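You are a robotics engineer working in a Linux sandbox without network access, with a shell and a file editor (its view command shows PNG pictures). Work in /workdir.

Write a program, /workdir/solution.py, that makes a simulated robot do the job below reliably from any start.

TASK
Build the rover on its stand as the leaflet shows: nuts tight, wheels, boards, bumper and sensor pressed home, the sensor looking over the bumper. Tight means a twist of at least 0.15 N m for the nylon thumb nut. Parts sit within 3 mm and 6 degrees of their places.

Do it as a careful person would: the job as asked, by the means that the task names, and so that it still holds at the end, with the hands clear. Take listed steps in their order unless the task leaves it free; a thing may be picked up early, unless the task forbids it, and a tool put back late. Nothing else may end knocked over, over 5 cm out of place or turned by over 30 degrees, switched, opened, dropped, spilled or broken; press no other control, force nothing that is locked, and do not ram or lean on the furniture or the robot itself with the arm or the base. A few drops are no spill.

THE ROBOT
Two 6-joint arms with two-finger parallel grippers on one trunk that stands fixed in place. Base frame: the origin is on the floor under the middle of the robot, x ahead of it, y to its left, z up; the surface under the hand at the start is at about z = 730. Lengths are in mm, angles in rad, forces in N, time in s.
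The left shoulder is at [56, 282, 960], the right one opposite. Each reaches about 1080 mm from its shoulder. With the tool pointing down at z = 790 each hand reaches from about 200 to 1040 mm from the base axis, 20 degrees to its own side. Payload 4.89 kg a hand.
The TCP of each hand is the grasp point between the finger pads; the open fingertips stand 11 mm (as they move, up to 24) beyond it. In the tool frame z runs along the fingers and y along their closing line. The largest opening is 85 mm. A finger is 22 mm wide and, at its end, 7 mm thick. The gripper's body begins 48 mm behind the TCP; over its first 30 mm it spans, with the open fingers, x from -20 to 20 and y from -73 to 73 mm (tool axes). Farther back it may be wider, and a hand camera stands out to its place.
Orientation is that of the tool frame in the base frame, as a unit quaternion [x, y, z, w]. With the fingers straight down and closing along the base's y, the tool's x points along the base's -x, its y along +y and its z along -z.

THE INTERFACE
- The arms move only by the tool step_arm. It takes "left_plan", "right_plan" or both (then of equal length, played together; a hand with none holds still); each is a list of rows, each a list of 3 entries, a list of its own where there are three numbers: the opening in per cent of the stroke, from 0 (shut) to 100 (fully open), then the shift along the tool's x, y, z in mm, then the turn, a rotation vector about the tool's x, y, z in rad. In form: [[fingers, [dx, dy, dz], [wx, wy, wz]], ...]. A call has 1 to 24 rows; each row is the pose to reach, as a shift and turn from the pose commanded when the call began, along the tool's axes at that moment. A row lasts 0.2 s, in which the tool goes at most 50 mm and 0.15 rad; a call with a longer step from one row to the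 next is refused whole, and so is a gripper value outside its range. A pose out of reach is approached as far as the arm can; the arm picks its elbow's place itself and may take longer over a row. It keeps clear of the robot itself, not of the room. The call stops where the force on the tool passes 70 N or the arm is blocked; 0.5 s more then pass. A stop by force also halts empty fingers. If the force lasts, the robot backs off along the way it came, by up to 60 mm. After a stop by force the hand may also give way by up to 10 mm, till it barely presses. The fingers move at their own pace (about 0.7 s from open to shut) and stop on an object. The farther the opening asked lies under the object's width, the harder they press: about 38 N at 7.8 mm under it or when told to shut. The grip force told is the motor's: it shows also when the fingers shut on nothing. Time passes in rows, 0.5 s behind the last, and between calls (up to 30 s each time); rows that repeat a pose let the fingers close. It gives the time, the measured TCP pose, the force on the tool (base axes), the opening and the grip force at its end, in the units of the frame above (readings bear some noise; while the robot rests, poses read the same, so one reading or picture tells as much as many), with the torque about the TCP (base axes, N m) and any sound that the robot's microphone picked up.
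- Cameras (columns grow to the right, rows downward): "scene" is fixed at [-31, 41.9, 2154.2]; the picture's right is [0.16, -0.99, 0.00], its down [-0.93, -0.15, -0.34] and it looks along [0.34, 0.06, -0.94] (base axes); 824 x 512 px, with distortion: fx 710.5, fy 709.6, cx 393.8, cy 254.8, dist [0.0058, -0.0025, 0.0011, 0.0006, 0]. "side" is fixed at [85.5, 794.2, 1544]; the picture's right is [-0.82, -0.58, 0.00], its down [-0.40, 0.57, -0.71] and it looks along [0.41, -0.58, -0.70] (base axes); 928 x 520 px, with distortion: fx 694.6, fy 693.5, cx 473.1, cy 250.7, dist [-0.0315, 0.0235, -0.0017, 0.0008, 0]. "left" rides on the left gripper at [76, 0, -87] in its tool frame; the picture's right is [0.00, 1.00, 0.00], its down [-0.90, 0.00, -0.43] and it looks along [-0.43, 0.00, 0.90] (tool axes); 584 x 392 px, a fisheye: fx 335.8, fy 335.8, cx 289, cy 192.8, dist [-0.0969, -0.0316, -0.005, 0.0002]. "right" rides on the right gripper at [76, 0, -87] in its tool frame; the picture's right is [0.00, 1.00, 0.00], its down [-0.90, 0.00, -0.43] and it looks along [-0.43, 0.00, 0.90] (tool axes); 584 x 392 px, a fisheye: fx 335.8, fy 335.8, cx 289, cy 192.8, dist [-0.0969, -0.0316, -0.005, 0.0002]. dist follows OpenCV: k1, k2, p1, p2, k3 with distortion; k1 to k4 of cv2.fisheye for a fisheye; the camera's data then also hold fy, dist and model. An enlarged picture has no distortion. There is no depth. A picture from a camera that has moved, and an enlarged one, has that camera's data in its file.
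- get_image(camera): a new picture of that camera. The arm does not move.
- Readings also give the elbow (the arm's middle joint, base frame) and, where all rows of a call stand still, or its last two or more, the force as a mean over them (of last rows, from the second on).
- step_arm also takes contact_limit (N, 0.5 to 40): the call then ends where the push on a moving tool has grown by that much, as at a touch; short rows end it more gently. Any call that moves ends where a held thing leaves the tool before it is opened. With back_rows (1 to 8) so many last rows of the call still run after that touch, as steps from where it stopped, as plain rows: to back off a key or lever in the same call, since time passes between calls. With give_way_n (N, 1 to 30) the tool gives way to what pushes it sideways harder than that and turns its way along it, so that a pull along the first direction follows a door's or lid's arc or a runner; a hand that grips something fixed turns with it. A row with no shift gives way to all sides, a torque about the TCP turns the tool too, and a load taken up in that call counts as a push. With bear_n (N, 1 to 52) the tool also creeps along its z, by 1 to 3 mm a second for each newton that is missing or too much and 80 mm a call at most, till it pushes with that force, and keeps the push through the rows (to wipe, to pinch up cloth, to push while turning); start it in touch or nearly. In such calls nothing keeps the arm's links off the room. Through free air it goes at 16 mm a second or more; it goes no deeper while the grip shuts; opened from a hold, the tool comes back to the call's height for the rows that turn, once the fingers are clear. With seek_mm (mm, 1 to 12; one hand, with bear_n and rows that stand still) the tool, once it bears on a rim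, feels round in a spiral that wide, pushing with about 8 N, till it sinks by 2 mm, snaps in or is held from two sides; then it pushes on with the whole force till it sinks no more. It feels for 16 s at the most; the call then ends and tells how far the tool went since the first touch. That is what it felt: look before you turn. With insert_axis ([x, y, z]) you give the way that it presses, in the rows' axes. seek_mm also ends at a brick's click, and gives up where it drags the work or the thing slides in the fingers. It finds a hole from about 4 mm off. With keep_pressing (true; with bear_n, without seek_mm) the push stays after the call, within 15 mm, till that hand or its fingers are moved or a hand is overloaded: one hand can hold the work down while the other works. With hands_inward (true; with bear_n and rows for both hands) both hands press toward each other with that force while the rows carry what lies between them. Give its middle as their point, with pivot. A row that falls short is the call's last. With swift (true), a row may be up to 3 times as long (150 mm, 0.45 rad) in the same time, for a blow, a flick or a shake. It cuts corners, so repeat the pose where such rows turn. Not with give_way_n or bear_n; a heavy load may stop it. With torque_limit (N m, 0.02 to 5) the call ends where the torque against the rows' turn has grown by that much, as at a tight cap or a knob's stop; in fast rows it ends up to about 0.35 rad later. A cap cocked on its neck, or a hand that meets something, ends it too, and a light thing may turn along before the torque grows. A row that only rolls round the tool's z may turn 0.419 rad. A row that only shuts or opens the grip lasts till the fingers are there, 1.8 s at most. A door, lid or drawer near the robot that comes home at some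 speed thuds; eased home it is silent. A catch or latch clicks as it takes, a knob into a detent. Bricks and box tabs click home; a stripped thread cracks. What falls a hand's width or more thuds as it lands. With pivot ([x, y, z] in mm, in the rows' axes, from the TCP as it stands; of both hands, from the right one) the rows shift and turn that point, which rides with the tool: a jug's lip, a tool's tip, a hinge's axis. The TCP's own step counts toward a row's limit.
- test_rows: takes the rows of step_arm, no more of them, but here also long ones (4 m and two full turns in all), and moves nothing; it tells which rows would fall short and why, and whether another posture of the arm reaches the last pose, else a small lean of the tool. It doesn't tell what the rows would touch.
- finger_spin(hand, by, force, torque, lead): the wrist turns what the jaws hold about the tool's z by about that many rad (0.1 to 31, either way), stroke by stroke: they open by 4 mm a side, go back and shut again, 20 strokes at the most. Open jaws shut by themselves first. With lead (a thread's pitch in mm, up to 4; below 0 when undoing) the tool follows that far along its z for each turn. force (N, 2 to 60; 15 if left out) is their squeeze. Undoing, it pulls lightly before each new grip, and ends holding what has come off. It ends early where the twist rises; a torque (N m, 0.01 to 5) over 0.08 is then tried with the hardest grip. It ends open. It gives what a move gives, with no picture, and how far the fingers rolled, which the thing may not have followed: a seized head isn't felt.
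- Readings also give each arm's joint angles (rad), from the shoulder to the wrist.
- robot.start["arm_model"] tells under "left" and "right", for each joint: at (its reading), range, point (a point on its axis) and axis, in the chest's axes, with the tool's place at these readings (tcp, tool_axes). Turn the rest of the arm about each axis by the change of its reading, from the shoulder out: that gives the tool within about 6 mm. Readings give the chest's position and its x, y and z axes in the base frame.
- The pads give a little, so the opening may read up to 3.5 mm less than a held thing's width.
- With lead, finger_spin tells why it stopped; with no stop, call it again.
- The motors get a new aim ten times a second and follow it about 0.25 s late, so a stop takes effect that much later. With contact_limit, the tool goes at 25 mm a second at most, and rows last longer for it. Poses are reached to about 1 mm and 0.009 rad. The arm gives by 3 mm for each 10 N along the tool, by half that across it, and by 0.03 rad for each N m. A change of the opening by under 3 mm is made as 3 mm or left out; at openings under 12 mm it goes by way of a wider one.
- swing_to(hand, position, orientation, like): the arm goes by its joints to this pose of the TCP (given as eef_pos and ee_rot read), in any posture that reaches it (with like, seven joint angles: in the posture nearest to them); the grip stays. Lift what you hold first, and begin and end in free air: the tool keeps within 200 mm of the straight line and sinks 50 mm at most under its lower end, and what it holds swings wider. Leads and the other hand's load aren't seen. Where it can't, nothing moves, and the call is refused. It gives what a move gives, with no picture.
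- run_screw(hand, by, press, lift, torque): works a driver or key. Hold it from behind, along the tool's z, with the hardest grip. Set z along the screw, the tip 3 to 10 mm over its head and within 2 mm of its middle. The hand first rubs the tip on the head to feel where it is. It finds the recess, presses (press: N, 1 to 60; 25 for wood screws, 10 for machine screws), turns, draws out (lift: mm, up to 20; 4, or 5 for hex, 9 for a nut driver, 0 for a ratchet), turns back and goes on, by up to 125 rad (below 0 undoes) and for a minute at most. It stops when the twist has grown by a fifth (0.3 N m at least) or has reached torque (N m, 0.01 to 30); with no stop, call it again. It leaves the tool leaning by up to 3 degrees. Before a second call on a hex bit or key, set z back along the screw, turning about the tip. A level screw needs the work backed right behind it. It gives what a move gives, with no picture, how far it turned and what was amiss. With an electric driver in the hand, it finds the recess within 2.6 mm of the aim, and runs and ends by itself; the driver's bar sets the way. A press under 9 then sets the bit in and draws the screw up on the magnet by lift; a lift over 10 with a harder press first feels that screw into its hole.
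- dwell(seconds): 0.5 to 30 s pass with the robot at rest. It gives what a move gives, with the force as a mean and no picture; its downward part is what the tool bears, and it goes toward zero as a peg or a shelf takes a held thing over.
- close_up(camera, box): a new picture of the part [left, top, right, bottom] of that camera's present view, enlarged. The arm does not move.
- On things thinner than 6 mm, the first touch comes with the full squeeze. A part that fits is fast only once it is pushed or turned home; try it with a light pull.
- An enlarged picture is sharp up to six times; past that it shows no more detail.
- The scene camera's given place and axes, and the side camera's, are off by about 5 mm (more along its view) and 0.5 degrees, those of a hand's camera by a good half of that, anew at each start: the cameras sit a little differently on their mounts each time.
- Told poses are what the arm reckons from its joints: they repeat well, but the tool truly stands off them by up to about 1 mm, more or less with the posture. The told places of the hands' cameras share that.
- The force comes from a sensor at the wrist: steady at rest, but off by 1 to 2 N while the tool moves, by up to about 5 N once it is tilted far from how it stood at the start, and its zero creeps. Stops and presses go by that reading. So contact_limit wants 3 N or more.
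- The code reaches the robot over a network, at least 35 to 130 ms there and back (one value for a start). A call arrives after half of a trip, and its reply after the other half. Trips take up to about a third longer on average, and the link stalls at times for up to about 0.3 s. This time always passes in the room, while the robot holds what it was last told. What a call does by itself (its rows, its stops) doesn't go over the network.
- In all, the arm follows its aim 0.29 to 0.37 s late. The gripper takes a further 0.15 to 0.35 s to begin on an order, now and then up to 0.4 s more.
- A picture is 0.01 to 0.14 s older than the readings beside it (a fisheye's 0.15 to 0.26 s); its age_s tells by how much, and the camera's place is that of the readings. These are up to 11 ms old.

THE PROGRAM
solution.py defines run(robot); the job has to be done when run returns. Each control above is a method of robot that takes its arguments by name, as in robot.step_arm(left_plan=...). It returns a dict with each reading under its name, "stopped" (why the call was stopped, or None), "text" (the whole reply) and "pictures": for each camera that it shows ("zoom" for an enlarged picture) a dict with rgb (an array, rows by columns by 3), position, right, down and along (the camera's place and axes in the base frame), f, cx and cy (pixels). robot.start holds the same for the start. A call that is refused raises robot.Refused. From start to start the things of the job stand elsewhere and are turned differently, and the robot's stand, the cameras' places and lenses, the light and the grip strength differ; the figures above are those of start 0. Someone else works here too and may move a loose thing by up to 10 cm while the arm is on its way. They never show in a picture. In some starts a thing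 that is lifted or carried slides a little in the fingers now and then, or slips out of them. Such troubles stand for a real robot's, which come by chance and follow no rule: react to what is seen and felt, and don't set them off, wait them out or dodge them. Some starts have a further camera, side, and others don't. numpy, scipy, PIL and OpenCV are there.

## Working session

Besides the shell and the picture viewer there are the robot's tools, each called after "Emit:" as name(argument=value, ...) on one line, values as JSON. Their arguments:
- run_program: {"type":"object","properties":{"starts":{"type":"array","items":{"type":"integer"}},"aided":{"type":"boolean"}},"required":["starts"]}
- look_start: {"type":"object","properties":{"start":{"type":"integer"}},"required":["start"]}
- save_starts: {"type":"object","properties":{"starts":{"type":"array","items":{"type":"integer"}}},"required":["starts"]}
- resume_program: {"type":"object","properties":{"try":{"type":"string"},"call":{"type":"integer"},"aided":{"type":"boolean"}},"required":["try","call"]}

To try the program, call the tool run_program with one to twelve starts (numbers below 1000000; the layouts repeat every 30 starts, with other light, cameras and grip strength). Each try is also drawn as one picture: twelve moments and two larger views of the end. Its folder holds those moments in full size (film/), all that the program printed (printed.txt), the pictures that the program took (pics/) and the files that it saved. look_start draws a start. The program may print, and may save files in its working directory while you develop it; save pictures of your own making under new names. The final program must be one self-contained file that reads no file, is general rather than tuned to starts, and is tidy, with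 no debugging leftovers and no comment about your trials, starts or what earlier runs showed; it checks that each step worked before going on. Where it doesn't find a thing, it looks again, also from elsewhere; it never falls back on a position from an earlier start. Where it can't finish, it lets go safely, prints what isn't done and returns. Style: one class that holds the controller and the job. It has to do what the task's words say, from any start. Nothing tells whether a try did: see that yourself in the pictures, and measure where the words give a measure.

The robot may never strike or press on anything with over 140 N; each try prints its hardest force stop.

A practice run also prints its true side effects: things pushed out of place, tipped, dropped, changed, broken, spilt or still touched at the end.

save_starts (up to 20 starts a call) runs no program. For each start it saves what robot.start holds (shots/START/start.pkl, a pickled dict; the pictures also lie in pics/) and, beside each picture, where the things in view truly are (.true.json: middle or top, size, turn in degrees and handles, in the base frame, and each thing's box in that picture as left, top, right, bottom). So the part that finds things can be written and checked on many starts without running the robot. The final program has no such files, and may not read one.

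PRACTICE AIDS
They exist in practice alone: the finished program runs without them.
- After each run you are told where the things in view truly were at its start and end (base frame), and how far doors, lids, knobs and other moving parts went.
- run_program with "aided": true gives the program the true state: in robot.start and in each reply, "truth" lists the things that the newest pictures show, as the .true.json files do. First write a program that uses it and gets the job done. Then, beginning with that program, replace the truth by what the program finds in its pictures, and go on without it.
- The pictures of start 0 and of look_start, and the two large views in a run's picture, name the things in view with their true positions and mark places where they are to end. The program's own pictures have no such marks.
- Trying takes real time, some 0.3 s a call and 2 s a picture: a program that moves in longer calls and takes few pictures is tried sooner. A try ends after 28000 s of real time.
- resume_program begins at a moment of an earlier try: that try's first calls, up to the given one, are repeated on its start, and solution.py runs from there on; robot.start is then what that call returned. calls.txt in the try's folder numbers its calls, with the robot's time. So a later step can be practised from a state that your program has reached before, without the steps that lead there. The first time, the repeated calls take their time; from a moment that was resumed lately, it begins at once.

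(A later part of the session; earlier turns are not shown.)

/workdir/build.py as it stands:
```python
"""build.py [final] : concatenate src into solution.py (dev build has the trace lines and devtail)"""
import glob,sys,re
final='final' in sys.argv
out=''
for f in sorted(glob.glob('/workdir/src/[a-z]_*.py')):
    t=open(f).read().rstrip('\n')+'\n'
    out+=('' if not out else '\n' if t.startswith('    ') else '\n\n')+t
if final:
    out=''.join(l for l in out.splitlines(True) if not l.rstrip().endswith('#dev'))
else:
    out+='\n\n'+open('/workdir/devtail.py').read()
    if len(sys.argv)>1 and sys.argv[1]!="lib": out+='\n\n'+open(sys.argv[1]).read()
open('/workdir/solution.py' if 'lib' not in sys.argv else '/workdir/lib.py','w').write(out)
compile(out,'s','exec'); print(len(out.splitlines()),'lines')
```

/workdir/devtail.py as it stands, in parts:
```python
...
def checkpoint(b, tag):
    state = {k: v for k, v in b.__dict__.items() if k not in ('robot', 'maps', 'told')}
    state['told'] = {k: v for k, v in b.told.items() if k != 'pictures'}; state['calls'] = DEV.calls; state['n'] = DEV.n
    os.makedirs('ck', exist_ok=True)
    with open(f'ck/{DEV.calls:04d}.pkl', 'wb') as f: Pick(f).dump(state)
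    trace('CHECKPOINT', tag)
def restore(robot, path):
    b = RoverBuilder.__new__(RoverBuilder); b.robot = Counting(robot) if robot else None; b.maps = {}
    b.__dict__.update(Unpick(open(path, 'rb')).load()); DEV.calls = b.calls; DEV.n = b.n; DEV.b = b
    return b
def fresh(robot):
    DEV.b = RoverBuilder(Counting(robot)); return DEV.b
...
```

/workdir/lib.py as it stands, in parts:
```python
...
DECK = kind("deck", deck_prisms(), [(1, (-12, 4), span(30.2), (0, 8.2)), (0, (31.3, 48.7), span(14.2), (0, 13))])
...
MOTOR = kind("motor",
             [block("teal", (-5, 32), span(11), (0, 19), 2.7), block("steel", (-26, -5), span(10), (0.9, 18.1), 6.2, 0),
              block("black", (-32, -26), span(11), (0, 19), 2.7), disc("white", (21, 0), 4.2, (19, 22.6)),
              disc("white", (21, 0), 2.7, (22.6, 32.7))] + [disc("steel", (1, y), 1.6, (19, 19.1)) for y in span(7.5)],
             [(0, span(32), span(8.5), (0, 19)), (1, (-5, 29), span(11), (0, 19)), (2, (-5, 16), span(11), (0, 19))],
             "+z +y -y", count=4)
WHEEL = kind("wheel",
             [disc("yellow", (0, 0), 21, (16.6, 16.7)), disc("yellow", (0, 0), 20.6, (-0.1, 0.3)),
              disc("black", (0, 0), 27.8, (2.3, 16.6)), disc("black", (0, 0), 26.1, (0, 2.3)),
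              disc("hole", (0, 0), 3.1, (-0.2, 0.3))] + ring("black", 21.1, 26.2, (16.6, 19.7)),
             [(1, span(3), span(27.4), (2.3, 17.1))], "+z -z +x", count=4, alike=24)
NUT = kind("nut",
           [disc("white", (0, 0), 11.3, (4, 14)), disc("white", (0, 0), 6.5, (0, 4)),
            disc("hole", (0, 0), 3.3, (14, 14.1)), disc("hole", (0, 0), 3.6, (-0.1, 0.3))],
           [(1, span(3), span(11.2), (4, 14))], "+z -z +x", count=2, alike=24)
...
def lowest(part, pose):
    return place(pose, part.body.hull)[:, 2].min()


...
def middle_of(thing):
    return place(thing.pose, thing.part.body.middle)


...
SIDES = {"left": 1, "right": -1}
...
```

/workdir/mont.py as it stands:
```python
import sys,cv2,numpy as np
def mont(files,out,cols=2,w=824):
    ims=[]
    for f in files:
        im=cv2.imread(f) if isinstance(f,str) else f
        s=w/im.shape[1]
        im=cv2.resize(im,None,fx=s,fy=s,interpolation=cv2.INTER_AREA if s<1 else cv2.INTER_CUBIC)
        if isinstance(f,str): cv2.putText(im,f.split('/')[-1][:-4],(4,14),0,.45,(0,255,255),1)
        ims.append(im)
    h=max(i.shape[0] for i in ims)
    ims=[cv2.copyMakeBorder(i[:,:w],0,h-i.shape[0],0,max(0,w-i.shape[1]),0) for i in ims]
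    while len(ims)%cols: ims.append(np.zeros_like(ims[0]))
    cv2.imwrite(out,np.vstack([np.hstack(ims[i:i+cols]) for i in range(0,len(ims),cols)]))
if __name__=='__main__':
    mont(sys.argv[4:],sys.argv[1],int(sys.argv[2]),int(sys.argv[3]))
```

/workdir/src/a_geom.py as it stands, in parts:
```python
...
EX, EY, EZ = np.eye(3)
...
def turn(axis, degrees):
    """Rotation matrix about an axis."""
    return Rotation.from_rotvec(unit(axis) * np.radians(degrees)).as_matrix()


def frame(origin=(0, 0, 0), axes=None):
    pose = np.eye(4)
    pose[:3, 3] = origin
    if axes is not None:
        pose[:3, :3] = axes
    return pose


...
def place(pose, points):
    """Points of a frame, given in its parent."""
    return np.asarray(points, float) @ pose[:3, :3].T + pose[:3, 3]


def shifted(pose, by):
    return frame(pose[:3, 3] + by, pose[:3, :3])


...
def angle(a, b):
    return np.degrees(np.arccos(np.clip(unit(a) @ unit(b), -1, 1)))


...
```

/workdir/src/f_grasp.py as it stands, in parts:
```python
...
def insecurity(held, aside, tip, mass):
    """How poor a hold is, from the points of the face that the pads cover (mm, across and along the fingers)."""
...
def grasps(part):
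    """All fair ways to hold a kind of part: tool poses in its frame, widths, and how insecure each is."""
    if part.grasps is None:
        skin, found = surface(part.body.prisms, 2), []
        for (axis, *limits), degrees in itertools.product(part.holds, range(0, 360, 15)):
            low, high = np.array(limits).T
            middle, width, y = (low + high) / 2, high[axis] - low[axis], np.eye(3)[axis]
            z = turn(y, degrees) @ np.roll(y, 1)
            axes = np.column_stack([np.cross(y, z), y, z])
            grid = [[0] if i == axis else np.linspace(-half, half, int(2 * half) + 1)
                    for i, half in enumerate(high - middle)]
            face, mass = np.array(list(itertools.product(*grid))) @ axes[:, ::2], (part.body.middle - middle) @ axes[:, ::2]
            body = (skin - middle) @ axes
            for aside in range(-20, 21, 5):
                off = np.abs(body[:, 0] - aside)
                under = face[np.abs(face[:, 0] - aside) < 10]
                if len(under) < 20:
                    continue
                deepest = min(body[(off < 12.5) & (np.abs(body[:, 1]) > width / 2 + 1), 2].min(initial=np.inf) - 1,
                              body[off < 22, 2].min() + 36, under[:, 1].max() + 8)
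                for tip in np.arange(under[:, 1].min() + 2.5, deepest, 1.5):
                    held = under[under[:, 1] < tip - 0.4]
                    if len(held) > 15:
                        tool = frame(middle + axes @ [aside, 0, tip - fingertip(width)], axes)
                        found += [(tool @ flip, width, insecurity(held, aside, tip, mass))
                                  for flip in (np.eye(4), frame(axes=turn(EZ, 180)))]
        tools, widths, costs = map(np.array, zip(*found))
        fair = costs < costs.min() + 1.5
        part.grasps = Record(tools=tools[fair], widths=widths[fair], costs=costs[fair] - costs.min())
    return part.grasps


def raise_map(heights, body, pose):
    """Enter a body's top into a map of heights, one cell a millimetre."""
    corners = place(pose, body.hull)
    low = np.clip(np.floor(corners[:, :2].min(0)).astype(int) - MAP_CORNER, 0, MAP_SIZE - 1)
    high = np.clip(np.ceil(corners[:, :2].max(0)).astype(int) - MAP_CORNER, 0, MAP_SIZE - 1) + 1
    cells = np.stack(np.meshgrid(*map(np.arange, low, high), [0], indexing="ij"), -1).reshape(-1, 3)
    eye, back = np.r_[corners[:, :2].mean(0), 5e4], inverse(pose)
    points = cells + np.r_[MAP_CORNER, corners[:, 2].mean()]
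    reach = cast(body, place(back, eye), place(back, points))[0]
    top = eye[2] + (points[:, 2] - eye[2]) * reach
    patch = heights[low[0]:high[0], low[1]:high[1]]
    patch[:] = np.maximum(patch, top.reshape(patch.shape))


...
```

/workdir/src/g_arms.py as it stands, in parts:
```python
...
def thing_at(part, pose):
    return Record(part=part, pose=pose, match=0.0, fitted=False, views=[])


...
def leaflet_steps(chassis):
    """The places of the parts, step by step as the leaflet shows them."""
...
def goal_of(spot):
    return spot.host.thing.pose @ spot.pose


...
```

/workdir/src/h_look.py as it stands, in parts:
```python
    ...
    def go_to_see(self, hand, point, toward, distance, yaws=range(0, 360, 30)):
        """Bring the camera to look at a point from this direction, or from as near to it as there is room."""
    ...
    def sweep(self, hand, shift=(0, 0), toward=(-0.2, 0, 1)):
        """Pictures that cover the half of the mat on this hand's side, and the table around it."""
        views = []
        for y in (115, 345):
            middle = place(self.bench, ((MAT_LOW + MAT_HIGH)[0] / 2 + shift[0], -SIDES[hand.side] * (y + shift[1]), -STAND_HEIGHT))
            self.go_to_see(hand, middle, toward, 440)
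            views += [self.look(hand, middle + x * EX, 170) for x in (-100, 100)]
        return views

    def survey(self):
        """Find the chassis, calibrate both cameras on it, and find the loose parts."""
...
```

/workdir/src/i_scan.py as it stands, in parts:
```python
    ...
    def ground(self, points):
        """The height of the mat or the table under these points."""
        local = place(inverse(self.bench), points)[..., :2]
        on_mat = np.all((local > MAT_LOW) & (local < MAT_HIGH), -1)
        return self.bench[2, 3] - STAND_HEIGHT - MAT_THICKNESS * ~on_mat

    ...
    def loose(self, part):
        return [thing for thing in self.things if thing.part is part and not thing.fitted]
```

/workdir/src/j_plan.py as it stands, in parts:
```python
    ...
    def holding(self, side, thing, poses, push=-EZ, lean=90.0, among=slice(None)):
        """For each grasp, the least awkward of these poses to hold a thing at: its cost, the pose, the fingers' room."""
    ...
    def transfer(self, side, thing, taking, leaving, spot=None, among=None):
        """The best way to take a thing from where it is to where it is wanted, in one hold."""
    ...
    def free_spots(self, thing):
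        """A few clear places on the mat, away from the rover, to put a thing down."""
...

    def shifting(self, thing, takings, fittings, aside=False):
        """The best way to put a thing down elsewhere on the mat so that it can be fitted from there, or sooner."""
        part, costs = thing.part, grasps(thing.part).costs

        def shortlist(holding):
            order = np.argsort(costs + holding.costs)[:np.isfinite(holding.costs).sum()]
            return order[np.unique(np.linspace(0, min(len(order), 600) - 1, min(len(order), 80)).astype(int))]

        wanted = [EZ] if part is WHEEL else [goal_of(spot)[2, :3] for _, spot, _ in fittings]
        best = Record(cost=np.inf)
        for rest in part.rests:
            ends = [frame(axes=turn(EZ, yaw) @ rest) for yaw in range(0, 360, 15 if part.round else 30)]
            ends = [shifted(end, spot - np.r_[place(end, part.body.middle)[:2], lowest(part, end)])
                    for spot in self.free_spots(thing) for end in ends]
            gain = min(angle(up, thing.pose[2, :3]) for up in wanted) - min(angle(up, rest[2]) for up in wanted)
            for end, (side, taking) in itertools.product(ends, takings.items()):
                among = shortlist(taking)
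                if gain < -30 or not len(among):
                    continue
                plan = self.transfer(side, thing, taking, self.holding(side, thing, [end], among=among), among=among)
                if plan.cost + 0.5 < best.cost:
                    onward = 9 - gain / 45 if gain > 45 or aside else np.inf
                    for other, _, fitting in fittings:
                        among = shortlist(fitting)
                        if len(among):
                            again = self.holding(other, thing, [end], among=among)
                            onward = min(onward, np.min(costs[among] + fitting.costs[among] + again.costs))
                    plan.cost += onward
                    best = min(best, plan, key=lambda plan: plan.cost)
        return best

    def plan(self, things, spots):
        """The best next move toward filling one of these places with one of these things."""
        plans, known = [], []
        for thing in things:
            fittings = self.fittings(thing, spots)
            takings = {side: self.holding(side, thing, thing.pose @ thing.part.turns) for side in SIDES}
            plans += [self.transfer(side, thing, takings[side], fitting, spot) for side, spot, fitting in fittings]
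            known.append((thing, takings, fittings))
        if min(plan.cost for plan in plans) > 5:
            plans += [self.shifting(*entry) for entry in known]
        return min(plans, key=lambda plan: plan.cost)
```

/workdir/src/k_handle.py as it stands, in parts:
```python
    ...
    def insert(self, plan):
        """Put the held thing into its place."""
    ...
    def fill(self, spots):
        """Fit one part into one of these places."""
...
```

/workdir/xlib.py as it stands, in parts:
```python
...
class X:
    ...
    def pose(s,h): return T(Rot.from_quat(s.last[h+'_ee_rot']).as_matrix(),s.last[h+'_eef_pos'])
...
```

View /workdir/v/a.png

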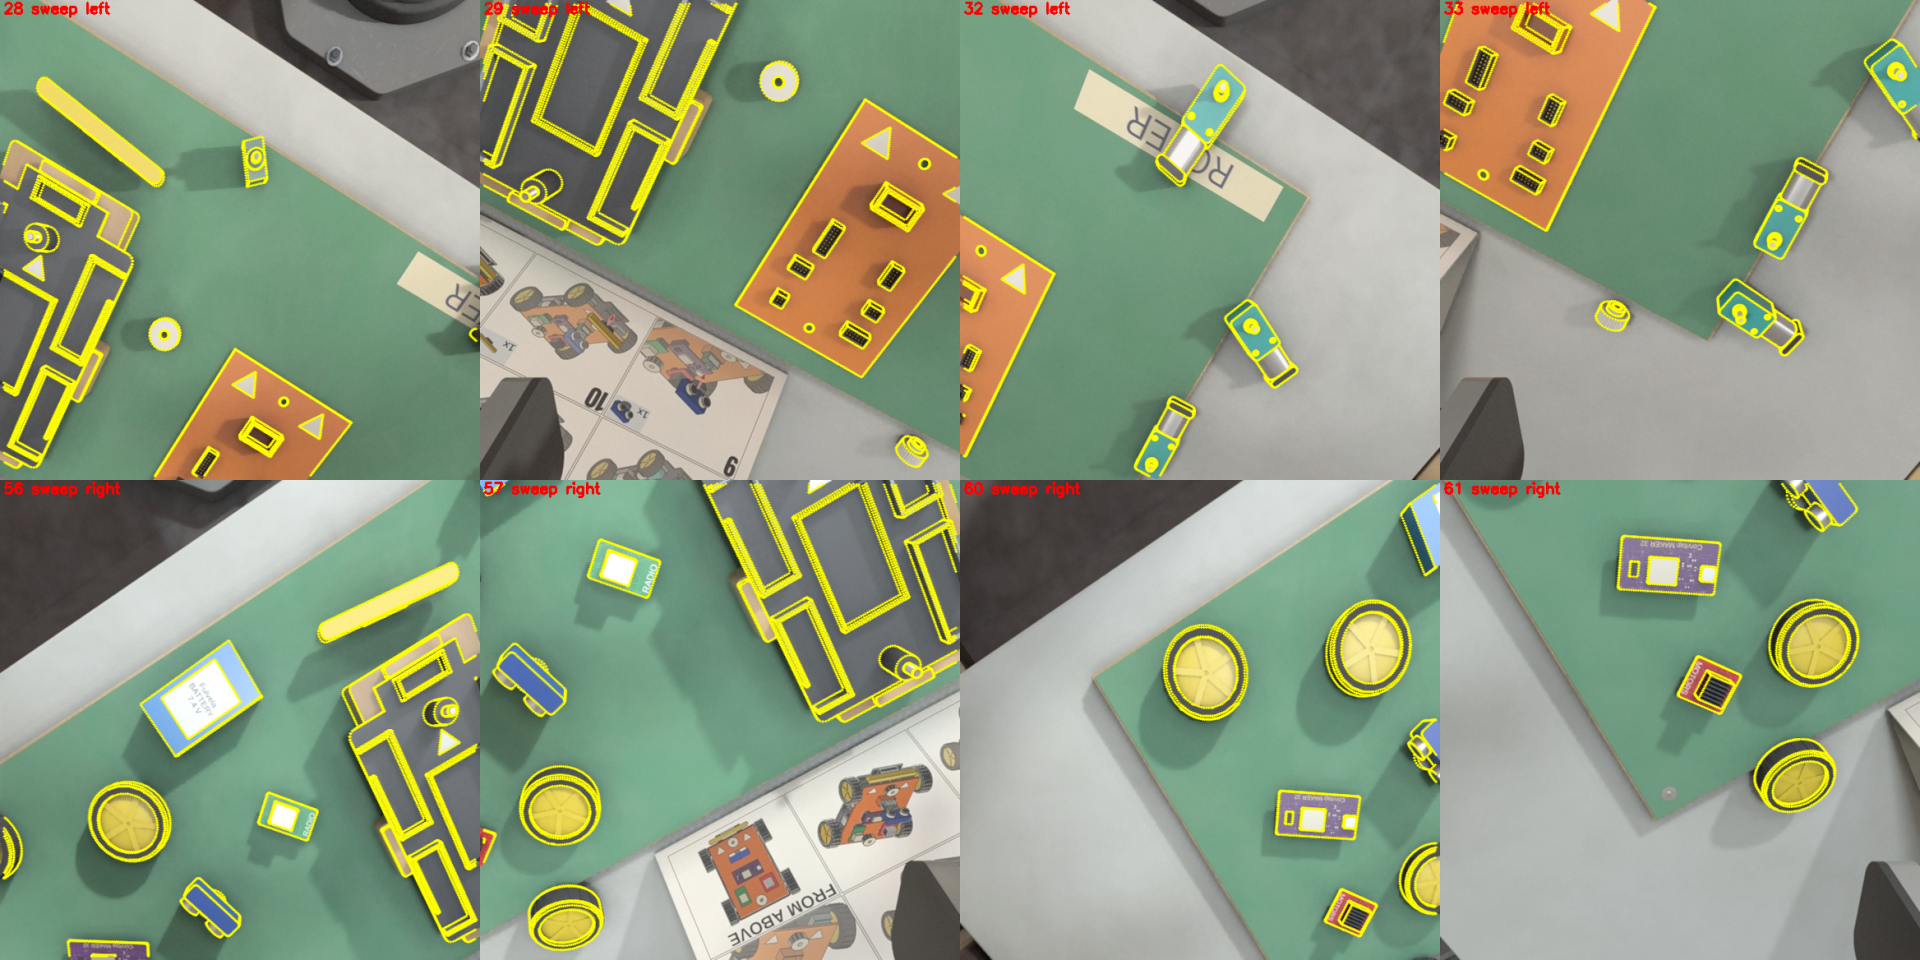

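```bash
cd /workdir; cat > /tmp/a.py <<'E'
import sys; sys.path.insert(0,'/workdir')
from sv import *
b=restore(None,sorted(glob.glob(f'runs/010_start12/ck/*.pkl'))[0])
S=leaflet_steps(b.things[0]); S[3][0].thing=thing_at(DECK,goal_of(S[3][0]))
for part,spots in ((MOTOR,S[1]),(NUT,S[4])):
  for t in b.loose(part):
    tk={s:b.holding(s,t,t.pose@part.turns) for s in SIDES}
    print(part.name,middle_of(t),'up',t.pose[2,:3],'low',lowest(part,t.pose)-b.ground(middle_of(t)),{s:(np.isfinite(x.costs).sum(),x.costs.min().round(1)) for s,x in tk.items()},b.free_spots(t))
    for s in spots[::3]:
        p=b.plan([t],[s]); print('   ',p.cost,p.spot is not None, (p.end[2,:3],p.grasp[:3,3]) if np.isfinite(p.cost) else '')
E
python3 /tmp/a.py
```

```text
motor [775.94 308.76 752.2 ] up [0.2  0.04 0.98] low -2.098997822001138 {'left': (np.int64(943), np.float64(0.0)), 'right': (np.int64(98), np.float64(1.5))} [array([556.  ,  72.  , 742.53]), array([604.  , 212.  , 742.53]), array([696.  , 208.  , 742.53])]
    inf True 
    3.595602306368637 False (array([0., 0., 1.]), array([ 0.  ,  0.  , 24.08]))
motor [496.98 197.19 758.88] up [-0.  0.  1.] low -7.434566668962361e-07 {'left': (np.int64(1001), np.float64(0.0)), 'right': (np.int64(1345), np.float64(0.6))} [array([568.  , 200.  , 742.53]), array([556.  ,  72.  , 742.53]), array([696.  , 208.  , 742.53])]
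    2.8285543701153695 False (array([ 0., -1.,  0.]), array([  0.  , -12.59,  22.09]))
    3.4629331189162507 True (array([ 0., -1.,  0.]), array([  0.  , -19.31,  21.74]))
motor [692.1  283.76 755.11] up [0.02 0.06 1.  ] low 5.925144655038821 {'left': (np.int64(516), np.float64(0.0)), 'right': (np.int64(251), np.float64(1.0))} [array([696.  , 216.  , 742.53]), array([556.  ,  72.  , 742.53]), array([604.  , 212.  , 742.53])]
    3.7498791356072574 False (array([ 0., -1.,  0.]), array([  0.  , -12.24,  28.81]))
    3.5906600194219456 False (array([0., 0., 1.]), array([ 0.  ,  0.  , 25.58]))
motor [592.   312.26 751.1 ] up [0.17 0.05 0.98] low -2.4917826787273043 {'left': (np.int64(921), np.float64(0.0)), 'right': (np.int64(293), np.float64(0.8))} [array([600.  , 216.  , 742.53]), array([556.  ,  72.  , 742.53]), array([696.  , 208.  , 742.53])]
    5.4094107874390325 False (array([ 0., -1.,  0.]), array([  0.  , -10.12,  26.69]))
    3.5831153260690827 False (array([0., 0., 1.]), array([ 0.  ,  0.  , 24.08]))
nut [635.1  -14.85 749.63] up [-0.  0.  1.] low 5.579063326877076e-07 {'left': (np.int64(306), np.float64(0.0)), 'right': (np.int64(308), np.float64(0.2))} [array([556.  ,  72.  , 742.53]), array([604.  , 212.  , 742.53]), array([696.  , 208.  , 742.53])]
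    5.831435512269936e-16 True (array([0., 0., 1.]), array([-0.  ,  0.  , 26.73]))
nut [832.12 211.34 742.82] up [-0.97 -0.23  0.  ] low 8.414849617111031e-08 {'left': (np.int64(210), np.float64(0.0)), 'right': (np.int64(156), np.float64(1.1))} [array([556.  ,  72.  , 742.53]), array([604.  , 212.  , 742.53]), array([696.  , 208.  , 742.53])]
    inf True 
```

```bash
cd /workdir; python3 - <<'E'
s=open('src/f_grasp.py').read()
s=s.replace('for (axis, *limits), degrees in itertools.product(part.holds, range(0, 360, 15)):','for way, ((axis, *limits), degrees) in enumerate(itertools.product(part.holds, range(0, 360, 15))):')
s=s.replace('for aside in range(-20, 21, 5):','for aside in [0] if part.round else range(-20, 21, 5):')
s=s.replace('''                        found += [(tool @ flip, width, insecurity(held, aside, tip, mass))
                                  for flip in (np.eye(4), frame(axes=turn(EZ, 180)))]
        tools, widths, costs = map(np.array, zip(*found))''','''                        cost = insecurity(held, aside, tip, mass) + width / 150
                        found += [(tool, width, cost, 2 * way), (tool @ frame(axes=turn(EZ, 180)), width, cost, 2 * way + 1)]
        tools, widths, costs, ways = map(np.array, zip(*found))''')
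s=s.replace('costs=costs[fair] - costs.min())','costs=costs[fair] - costs.min(), ways=ways[fair])')
s=s.replace('''def raise_map''','''def shortlist(part, awkwardness):
    """A few of the possible grasps from each direction: the best one and two that reach less deep or less straight."""
    options = grasps(part)
    order = np.argsort(options.costs + awkwardness)[:np.isfinite(awkwardness).sum()]
    groups = [order[options.ways[order] == way] for way in np.unique(options.ways[order])]
    return np.unique([group[int(share * len(group))] for group in groups for share in (0, 0.2, 0.6)]).astype(int)


def raise_map''')
open('src/f_grasp.py','w').write(s)
s=open('src/j_plan.py').read()
a=s.index('    def shifting'); b=s.index('    def plan(')
s=s[:a]+'''    def shifting(self, thing, takings, fittings, aside=False):
        """The best way to put a thing down elsewhere on the mat so that it can be fitted from there, or sooner."""
        part, costs, spots = thing.part, grasps(thing.part).costs, self.free_spots(thing)
        wanted = [EZ] if part is WHEEL else [goal_of(spot)[2, :3] for _, spot, _ in fittings]
        onward = {side: np.min([fitting.costs for other, _, fitting in fittings if other == side], 0) for side in SIDES}
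        firsts = {side: shortlist(part, takings[side].costs) for side in SIDES}
        seconds = {side: shortlist(part, onward[side]) for side in SIDES}
        best = Record(cost=np.inf)
        for rest, spot, yaw in itertools.product(part.rests, spots, range(0, 360, 30)):
            gain = min(angle(up, thing.pose[2, :3]) for up in wanted) - min(angle(up, rest[2]) for up in wanted)
            if gain < -30:
                continue
            end = frame(axes=turn(EZ, yaw) @ rest)
            end = shifted(end, spot - np.r_[place(end, part.body.middle)[:2], lowest(part, end)])
            plan = min((self.transfer(side, thing, takings[side], self.holding(side, thing, [end], among=among), among=among)
                        for side, among in firsts.items() if len(among)), key=lambda plan: plan.cost, default=best)
            if plan.cost < best.cost:
                plan.cost += min([9 - gain / 45 if gain > 45 or aside else np.inf] + [
                    np.min(costs[among] + onward[side][among] + self.holding(side, thing, [end], among=among).costs)
                    for side, among in seconds.items() if len(among)])
                best = min(best, plan, key=lambda plan: plan.cost)
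        return best

'''+s[b:]
open('src/j_plan.py','w').write(s)
s=open('src/h_look.py').read()
s=s.replace('self.go_to_see(hand, middle, toward, 440)','self.go_to_see(hand, middle, toward, 440, [0])')
open('src/h_look.py','w').write(s)
E
python3 build.py lib; python3 /tmp/a.py | grep -v "^m\|^n"; cat > x2.py <<'E'
def run(robot):
    b=fresh(robot); b.survey(); b.steps=leaflet_steps(b.things[0]); checkpoint(b,'survey')
    go(b,2)
def go(b,n):
    try:
        for spots in b.steps[:n]:
            while any(s.thing is None for s in spots):
                b.fill([s for s in spots if s.thing is None]); checkpoint(b,'done '+spots[0].part.name)
    except Exception: print(traceback.format_exc()[-700:])
E
python3 build.py x2.py
```

```text
1674 lines
    4.5298402669617515 False (array([0., 0., 1.]), array([ 0.  ,  0.  , 24.08]))
    4.008574841937482 False (array([0., 0., 1.]), array([ 0.  ,  0.  , 24.08]))
    3.0755731368455006 False (array([ 0., -1.,  0.]), array([ 0.  , -8.78, 24.71]))
    3.82963333215892 True (array([ 0., -1.,  0.]), array([  0.  , -20.09,  21.1 ]))
    3.482384353771578 False (array([ 0., -1.,  0.]), array([  0.  , -10.12,  26.69]))
    3.3915002984104445 False (array([ 0., -1.,  0.]), array([  0.  , -10.12,  26.69]))
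    4.015381051752244 False (array([ 0., -1.,  0.]), array([ 0.  , -9.06, 25.63]))
    3.9244969963911105 False (array([ 0., -1.,  0.]), array([ 0.  , -9.06, 25.63]))
    5.831435512269936e-16 True (array([0., 0., 1.]), array([-0.  ,  0.  , 26.73]))
    inf True 
1685 lines
```

Emit:
run_program(starts=[12,1])

```text
start 12: the program ran to its end; ended at 560 s after 290 calls; force stops 0; side effects: none; picture: runs/011_start12/film.png
truly, at the start (base frame, mm): battery pack middle [532.0, -249.0, 751.0], turned 2.0 degrees; gear motor middle [593.0, 312.0, 753.0], turned 67.0 degrees; gear motor middle [776.0, 309.0, 753.0], turned 79.0 degrees; gear motor middle [692.0, 283.0, 757.0], turned -178.0 degrees; gear motor middle [498.0, 197.0, 757.0], turned -9.0 degrees; top deck middle [708.0, 90.0, 749.0], turned -92.0 degrees; head servo middle [510.0, -15.0, 758.0], turned 42.0 degrees; rover wheel middle [573.0, -340.0, 751.0], turned -90.0 degrees; rover wheel middle [532.0, -445.0, 751.0], turned -123.0 degrees; rover wheel middle [748.0, -359.0, 751.0], turned 106.0 degrees; rover wheel middle [835.0, -408.0, 747.0], turned -1.0 degrees; nylon thumb nut middle [834.0, 211.0, 741.0], turned 91.0 degrees; nylon thumb nut middle [636.0, -15.0, 748.0], turned 5.0 degrees; drive controller middle [654.0, -421.0, 748.0], turned -124.0 degrees; motor driver board middle [738.0, -433.0, 752.0], turned -54.0 degrees; remote receiver middle [629.0, -237.0, 750.0], turned 131.0 degrees
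truly, at the end (base frame, mm): battery pack middle [690.0, -115.0, 784.0], turned 90.0 degrees; gear motor middle [733.0, -168.0, 785.0], turned 180.0 degrees; gear motor middle [647.0, -168.0, 785.0], turned 0.0 degrees; gear motor middle [732.0, -62.0, 785.0], turned 180.0 degrees; gear motor middle [646.0, -63.0, 785.0], turned 0.0 degrees; top deck middle [708.0, 90.0, 749.0], turned -92.0 degrees; head servo middle [510.0, -15.0, 758.0], turned 42.0 degrees; rover wheel middle [573.0, -340.0, 751.0], turned -90.0 degrees; rover wheel middle [532.0, -445.0, 751.0], turned -123.0 degrees; rover wheel middle [748.0, -359.0, 751.0], turned 106.0 degrees; rover wheel middle [835.0, -408.0, 747.0], turned -1.0 degrees; nylon thumb nut middle [834.0, 211.0, 741.0], turned 91.0 degrees; nylon thumb nut middle [636.0, -15.0, 748.0], turned 5.0 degrees; drive controller middle [654.0, -421.0, 748.0], turned -124.0 degrees; motor driver board middle [738.0, -433.0, 752.0], turned -54.0 degrees; remote receiver middle [629.0, -237.0, 750.0], turned 131.0 degrees

start 1: the program ran to its end; ended at 502 s after 243 calls; force stops 0; side effects: none; picture: runs/011_start1/film.png
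truly, at the start (base frame, mm): battery pack middle [609.0, -205.0, 751.0], turned -106.0 degrees; gear motor middle [508.0, 305.0, 757.0], turned 60.0 degrees; gear motor middle [637.0, 326.0, 757.0], turned 153.0 degrees; gear motor middle [510.0, 175.0, 757.0], turned 73.0 degrees; gear motor middle [429.0, 292.0, 754.0], turned 171.0 degrees; top deck middle [659.0, 140.0, 749.0], turned -92.0 degrees; head servo middle [519.0, 95.0, 758.0], turned 53.0 degrees; rover wheel middle [730.0, -223.0, 751.0], turned -5.0 degrees; rover wheel middle [523.0, -382.0, 751.0], turned -90.0 degrees; rover wheel middle [482.0, -207.0, 751.0], turned 81.0 degrees; rover wheel middle [632.0, -366.0, 751.0], turned 106.0 degrees; nylon thumb nut middle [455.0, 168.0, 748.0], turned -124.0 degrees; nylon thumb nut middle [628.0, 46.0, 748.0], turned -175.0 degrees; drive controller middle [803.0, -388.0, 737.0], turned -169.0 degrees; motor driver board middle [710.0, -404.0, 752.0], turned -98.0 degrees; remote receiver middle [603.0, -294.0, 750.0], turned 25.0 degrees
truly, at the end (base frame, mm): battery pack middle [640.0, -65.0, 784.0], turned -90.0 degrees; gear motor middle [597.0, -118.0, 785.0], turned 0.0 degrees; gear motor middle [597.0, -13.0, 785.0], turned 0.0 degrees; gear motor middle [682.0, -118.0, 785.0], turned 180.0 degrees; gear motor middle [682.0, -13.0, 785.0], turned 180.0 degrees; top deck middle [659.0, 140.0, 749.0], turned -92.0 degrees; head servo middle [519.0, 95.0, 758.0], turned 53.0 degrees; rover wheel middle [730.0, -223.0, 751.0], turned -5.0 degrees; rover wheel middle [523.0, -382.0, 751.0], turned -90.0 degrees; rover wheel middle [482.0, -207.0, 751.0], turned 81.0 degrees; rover wheel middle [632.0, -366.0, 751.0], turned 106.0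 degrees; nylon thumb nut middle [455.0, 168.0, 748.0], turned -124.0 degrees; nylon thumb nut middle [628.0, 46.0, 748.0], turned -175.0 degrees; drive controller middle [803.0, -388.0, 737.0], turned -169.0 degrees; motor driver board middle [710.0, -404.0, 752.0], turned -98.0 degrees; remote receiver middle [603.0, -294.0, 750.0], turned 25.0 degrees
```

```bash
cd /workdir; cut -c1-260 runs/011_start12/trace.txt | grep -v "STOP\|CHECKP" | head -120
```

```text
[6 9] mat [ 652. -107.] [320. 810.] 0.28
[24 36] cal [0.77 0.36 0.72 0.72 0.37 0.48] [-3.38 -2.39  1.56  0.02  0.01  0.02] [ 686.99 -114.59  775.91] [0.16 2.1  0.29 0.31 1.62 5.  ]
[24 36] cal [0.77 0.79 0.73 0.73 0.8  0.8 ] [-0.31 -0.08  0.77  0.01  0.    0.02] [ 687.46 -114.84  775.13] [0.18 0.22 0.18 0.08 0.07 0.06]
[24 36] cal [0.77 0.79 0.73 0.73 0.8  0.8 ] [-0.01  0.02 -0.    0.01  0.    0.02] [ 687.45 -114.85  775.13] [0.16 0.21 0.14 0.08 0.09 0.06]
[24 36] cal [0.76 0.8  0.74 0.73 0.81 0.8 ] [ 0.35  0.13  0.12  0.06 -0.11  0.26] [ 687.45 -114.89  775.05] [0.15 0.17 0.12 0.12 0.12 0.04]
[30 67] cal [0.76 0.8  0.74 0.73 0.81 0.8 ] [0.06 0.15 1.05 0.01 0.   0.06] [ 687.44 -114.98  773.97] [0.22 0.28 0.63 0.21 0.25 0.07]
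[36 77] resync [1.5  0.38]
[57 108] cal [0.77 0.8  0.74 0.72 0.79 0.76] [-0.76 -1.96  1.89 -0.    0.   -0.01] [ 688.21 -115.16  773.85] [0.2  0.23 0.38 0.16 0.2  0.24]
[57 108] cal [0.77 0.8  0.77 0.72 0.79 0.76] [ 0.01 -0.06  0.14  0.    0.    0.  ] [ 688.2  -115.22  773.71] [0.21 0.28 0.22 0.16 0.22 0.19]
[57 108] cal [0.77 0.8  0.77 0.72 0.79 0.76] [ 0. -0. -0.  0.  0.  0.] [ 688.19 -115.23  773.71] [0.19 0.25 0.2  0.17 0.22 0.18]
[57 108] cal [0.78 0.8  0.77 0.72 0.79 0.76] [-0.44 -0.45  0.   -0.11  0.13  0.22] [ 688.16 -115.25  773.71] [0.27 0.18 0.16 0.17 0.24 0.11]
[62 135] cal [0.77 0.8  0.77 0.72 0.79 0.76] [ 0.04  0.01 -0.15  0.   -0.01  0.04] [ 688.16 -115.26  773.87] [0.21 0.14 0.21 0.2  0.2  0.09]
[64 141] resync [1.46 0.43]
[81 174] resync [2.77 0.34]
[95 187] gone servo 0.34
[107 208] PLAN battery right cost 0.33 w 38.00 rooms 4.00 4.00 spot [ 687.44 -114.98  773.97] z [ 0. -0. -1.] [ 0. -0. -1.] grasp [-0.    0.   32.62]
[109 216] resync [1.69 0.3 ]
[110 216] hover battery 0.95 [ 0.21  0.19 -0.    0.   -0.    0.07]
[113 223] gripped 38.00 38.00 28.30 [-0.3, -0.2, 2.9]
[119 232] load 0.80 1 [ 0.89 -0.46  0.21 -0.07  0.03  0.3 ]
[119 232] rover 0.86 [-0.01 -0.09 -0.2   0.01  0.03  0.02]
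[119 232] off [  1.07   0.58 -26.59  -0.47   0.04   0.35]
[122 236] load 0.81 1 [-0.02 -0.2   0.23 -0.02 -0.04  0.09]
[122 236] rover 0.85 [0.04 0.1  0.14 0.   0.01 0.01]
[122 236] off [ -0.38   0.19 -11.01   0.09  -0.25  -0.12]
[124 240] in 0.41 [ 0.22 -0.31 -0.41 -0.02  0.21 -0.12] [0.1, -0.1, 2.1] [-0.01, 0.12, 0.02]
[125 240] step_arm {'bear_n': 12, 'insert_axis': [0.0015776488755391905, 0.0038670321322159277, 0.9999912785052237]} {}
[125 242] pressed 0.31 [ 0.02 -0.41 -0.31 -0.02  0.1  -0.01] [-1.4, -0.6, 10.8] [-0.03, 0.26, -0.01]
[129 247] rover 0.80 [ 0.02  0.25  0.17 -0.01  0.01 -0.01]
[129 247] check battery 0.84 [-0.1   0.5   0.72  0.16  0.12  0.06]
[135 267] resync [1.44 0.44]
[139 271] reconsider motor [0.71 0.17 0.07 0.17 0.11 0.12 0.17 0.13 0.16] [-0.48 -0.08  0.    0.    0.   -0.07] tilt 0.00
[139 271] PLAN motor left cost 3.78 w 64.00 rooms 4.00 2.00 spot [644.55 -78.66 785.13] z [ 0.13  0.86 -0.5 ] [-0.   -0.5  -0.87] grasp [ 0.   20.09 21.1 ]
[142 280] hover motor 0.63 [ 0.21  0.21  0.    0.   -0.    0.  ]
[145 287] gripped 64.00 64.00 28.60 [3.9, 0.3, 1.9]
[148 293] resync [1.85 0.32]
[149 293] load 0.68 1 [-0.44 -0.47 -0.42  0.1   0.12  0.09]
[149 293] rover 0.75 [ 0.42 -0.52  0.17 -0.02  0.   -0.07]
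[149 293] off [  0.62   0.01 -32.28   0.16   0.07   0.07]
[152 296] load 0.67 1 [ 0.26 -0.01  0.04  0.01  0.18  0.05]
[152 296] rover 0.72 [-0.02  0.15 -0.08 -0.   -0.01  0.02]
[152 296] off [  0.46   0.21 -14.67  -0.02   0.08   0.14]
[154 301] in -0.23 [-0.44 -0.09  0.23 -0.02  0.08  0.14] [-2.6, -0.9, -0.1] [0.14, -0.28, 0.17]
[155 301] step_arm {'bear_n': 12, 'insert_axis': [0.5059009713718484, -0.005985047127573685, 0.862570800790195]} {}
[155 304] pressed -0.33 [-0.74 -0.09  0.33 -0.18  0.04 -0.02] [-4.9, -0.7, 11.7] [0.08, -0.23, 0.12]
[159 308] rover 0.74 [ 0.29 -0.2  -0.18  0.02  0.02  0.11]
[159 308] check motor 0.76 [ 0.08  0.28  0.15  0.05 -0.23  0.12]
[168 326] reconsider motor [0.76 0.7  0.07 0.18 0.19 0.25 0.1  0.25 0.18] [ 0.28  0.13  0.67 -0.02 -0.24  0.07] tilt 0.24
[168 326] PLAN motor left cost 3.91 w 64.00 rooms 4.00 2.00 spot [731.21 -79.29 784.96] z [-0.03  0.87 -0.5 ] [-0.   -0.5  -0.87] grasp [  0.   -20.09  21.1 ]
[171 335] hover motor 0.65 [ 0.17  0.19  0.16  0.18 -0.13 -0.07]
[174 342] gripped 64.00 64.00 28.50 [2.9, 0.0, 1.8]
[178 348] load 0.70 1 [-5.11 -1.23  0.78  0.27 -6.77 -0.07]
[178 348] rover 0.75 [-0.6  -0.12 -0.13 -0.03  0.01 -0.15]
[178 348] off [  1.22   2.31 -28.91   6.48  -0.29  -0.16]
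[181 352] load 0.69 1 [ 0.04  0.76 -0.31  0.08 -0.12 -0.04]
[181 352] rover 0.71 [ 0.61  0.04  0.27 -0.02 -0.01  0.05]
[181 352] off [ -0.41   0.3  -14.59   0.15  -0.1    0.05]
[183 356] in 0.19 [-0.41 -0.7  -0.19  0.15  0.06  0.02] [-2.3, -0.5, 2.5] [0.05, -0.3, 0.1]
[184 356] step_arm {'bear_n': 12, 'insert_axis': [0.3920445781024389, -0.010790759229918985, 0.9198829318418897]} {}
[184 359] pressed -0.01 [-0.71 -0.5   0.01  0.41 -0.    0.12] [-2.3, 0.4, 10.8] [0.03, -0.24, 0.1]
[188 363] rover 0.76 [-0.23 -0.18 -0.36 -0.03  0.    0.  ]
[188 363] check motor 0.76 [ 0.28  0.69  0.48  0.03 -0.05 -0.13]
[190 375] resync [2.69 0.61]
[197 383] reconsider motor [0.69 0.6  0.08 0.26 0.17 0.69 0.25 0.18 0.16] [-0.47 -0.18  2.21  0.05  0.27 -0.06] tilt 11.15
[197 383] PLAN motor left cost 3.15 w 64.00 rooms 4.00 4.00 shift [556.    55.65 752.47] z [-0.65  0.13 -0.75] [-0.   -0.71 -0.71] grasp [ 0.   12.59 22.09]
[200 393] hover motor 0.66 [-0.1   0.09  0.02 -0.12  0.06 -0.03]
[203 400] gripped 64.00 64.00 28.90 [-3.6, -3.9, 2.1]
[207 408] resync [1.53 0.37]
[208 408] load 0.60 2 [-2.18 -0.32 -0.24 -0.08 -0.11 -0.06]
[215 426] resync [2.05 0.57]
[216 426] PLAN motor right cost 0.90 w 19.00 rooms 4.00 4.00 spot [ 730.92 -151.6   784.78] z [-0. -0. -1.] [-0. -0. -1.] grasp [ 5.5  28.37  9.5 ]
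[220 436] hover motor 0.76 [-0.42  0.53 -0.06  0.11 -0.01  0.25]
[223 442] gripped 18.80 19.00 29.20 [0.0, 0.0, 0.2]
[230 455] load 0.61 1 [ 0.25 -0.38  0.52 -0.03  0.28  0.09]
[230 455] rover 0.75 [0.11 0.47 0.12 0.   0.   0.09]
[230 455] off [ -0.42   0.45 -29.22  -0.34  -0.32  -0.18]
[233 458] load 0.60 1 [ 0.44  0.14 -0.15  0.04  0.06 -0.04]
[233 458] rover 0.75 [-0.17  0.06  0.21  0.01 -0.   -0.07]
[233 458] off [  0.16  -0.61 -14.86   0.28   0.19  -0.05]
[235 462] in -0.14 [-0.54  0.09  0.14 -0.29 -0.16  0.41] [0.0, 0.1, 3.6] [-0.05, 0.19, 0.02]
[236 462] step_arm {'bear_n': 12, 'insert_axis': [-0.0016384335418262422, 0.003241046642423174, 0.9999934055315031]} {}
[236 465] pressed -0.24 [-0.54 -0.01  0.24 -0.29 -0.16  0.29] [0.5, 0.2, 12.3] [-0.03, 0.33, 0.02]
[240 470] rover 0.72 [ 0.25  0.18 -0.21  0.01  0.01  0.09]
[240 470] check motor 0.76 [-0.34 -0.43  1.36 -0.78  0.63 -0.73]
[250 489] reconsider motor [0.7  0.41 0.07 0.26 0.16 0.7  0.25 0.12] [-0.99 -0.04  2.17 -0.06  0.25 -0.24] tilt 11.85
[250 489] PLAN motor left cost 3.07 w 64.00 rooms 4.00 4.00 shift [559.83 214.16 752.47] z [ 0.49 -0.27 -0.83] [-0.43  0.75 -0.5 ] grasp [ 0.   -8.03 23.41]
[253 496] hover motor 0.70 [ 0.01 -0.03 -0.17  0.05 -0.02 -0.01]
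[256 503] gripped 64.00 64.00 28.80 [1.6, 0.7, 0.9]
[260 510] load 0.62 1 [ 0.81 -0.42  1.53  0.    0.42 -0.06]
[267 522] PLAN motor left cost 0.63 w 19.00 rooms 4.00 4.00 spot [ 645.18 -150.82  785.01] z [-0.  0. -1.] [-0. -0. -1.] grasp [  5.5  -28.37   9.5 ]
[271 531] hover motor 0.80 [ 0.37 -0.81 -0.52 -0.21 -0.12  0.12]
[274 537] gripped 19.20 19.00 28.90 [-0.4, 0.2, 1.2]
[279 546] resync [1.31 0.37]
[280 546] load 0.60 1 [ 0.05 -0.29  0.04 -0.01 -0.01  0.13]
[280 546] rover 0.79 [-0.04 -0.25  0.07 -0.   -0.    0.1 ]
[280 546] off [  0.95  -1.26 -30.53   0.07  -0.3    0.01]
[283 549] load 0.65 5 [-0.15 -0.02 -0.12 -0.04 -0.05  0.16]
[283 549] rover 0.78 [ 0.23 -0.05  0.15 -0.    0.01 -0.02]
[283 549] off [ -0.47   0.15 -14.81  -0.12   0.12   0.15]
[285 553] in 0.31 [-0.27 -0.05 -0.31  0.22  0.12  0.15] [-0.6, -0.5, 3.3] [0.14, 0.02, 0.02]
[286 553] step_arm {'bear_n': 12, 'insert_axis': [0.003448299800584804, -0.007754495555257355, 0.9999639872481789]} {}
[286 556] pressed 0.21 [-0.37  0.15 -0.21  0.1   0.12  0.15] [-2.6, 0.9, 12.1] [0.26, 0.13, 0.05]
[290 560] rover 0.77 [ 0.06 -0.08 -0.14  0.    0.    0.03]
[290 560] check motor 0.76 [ 0.83 -0.16  1.2   0.26 -0.43 -0.15]
```

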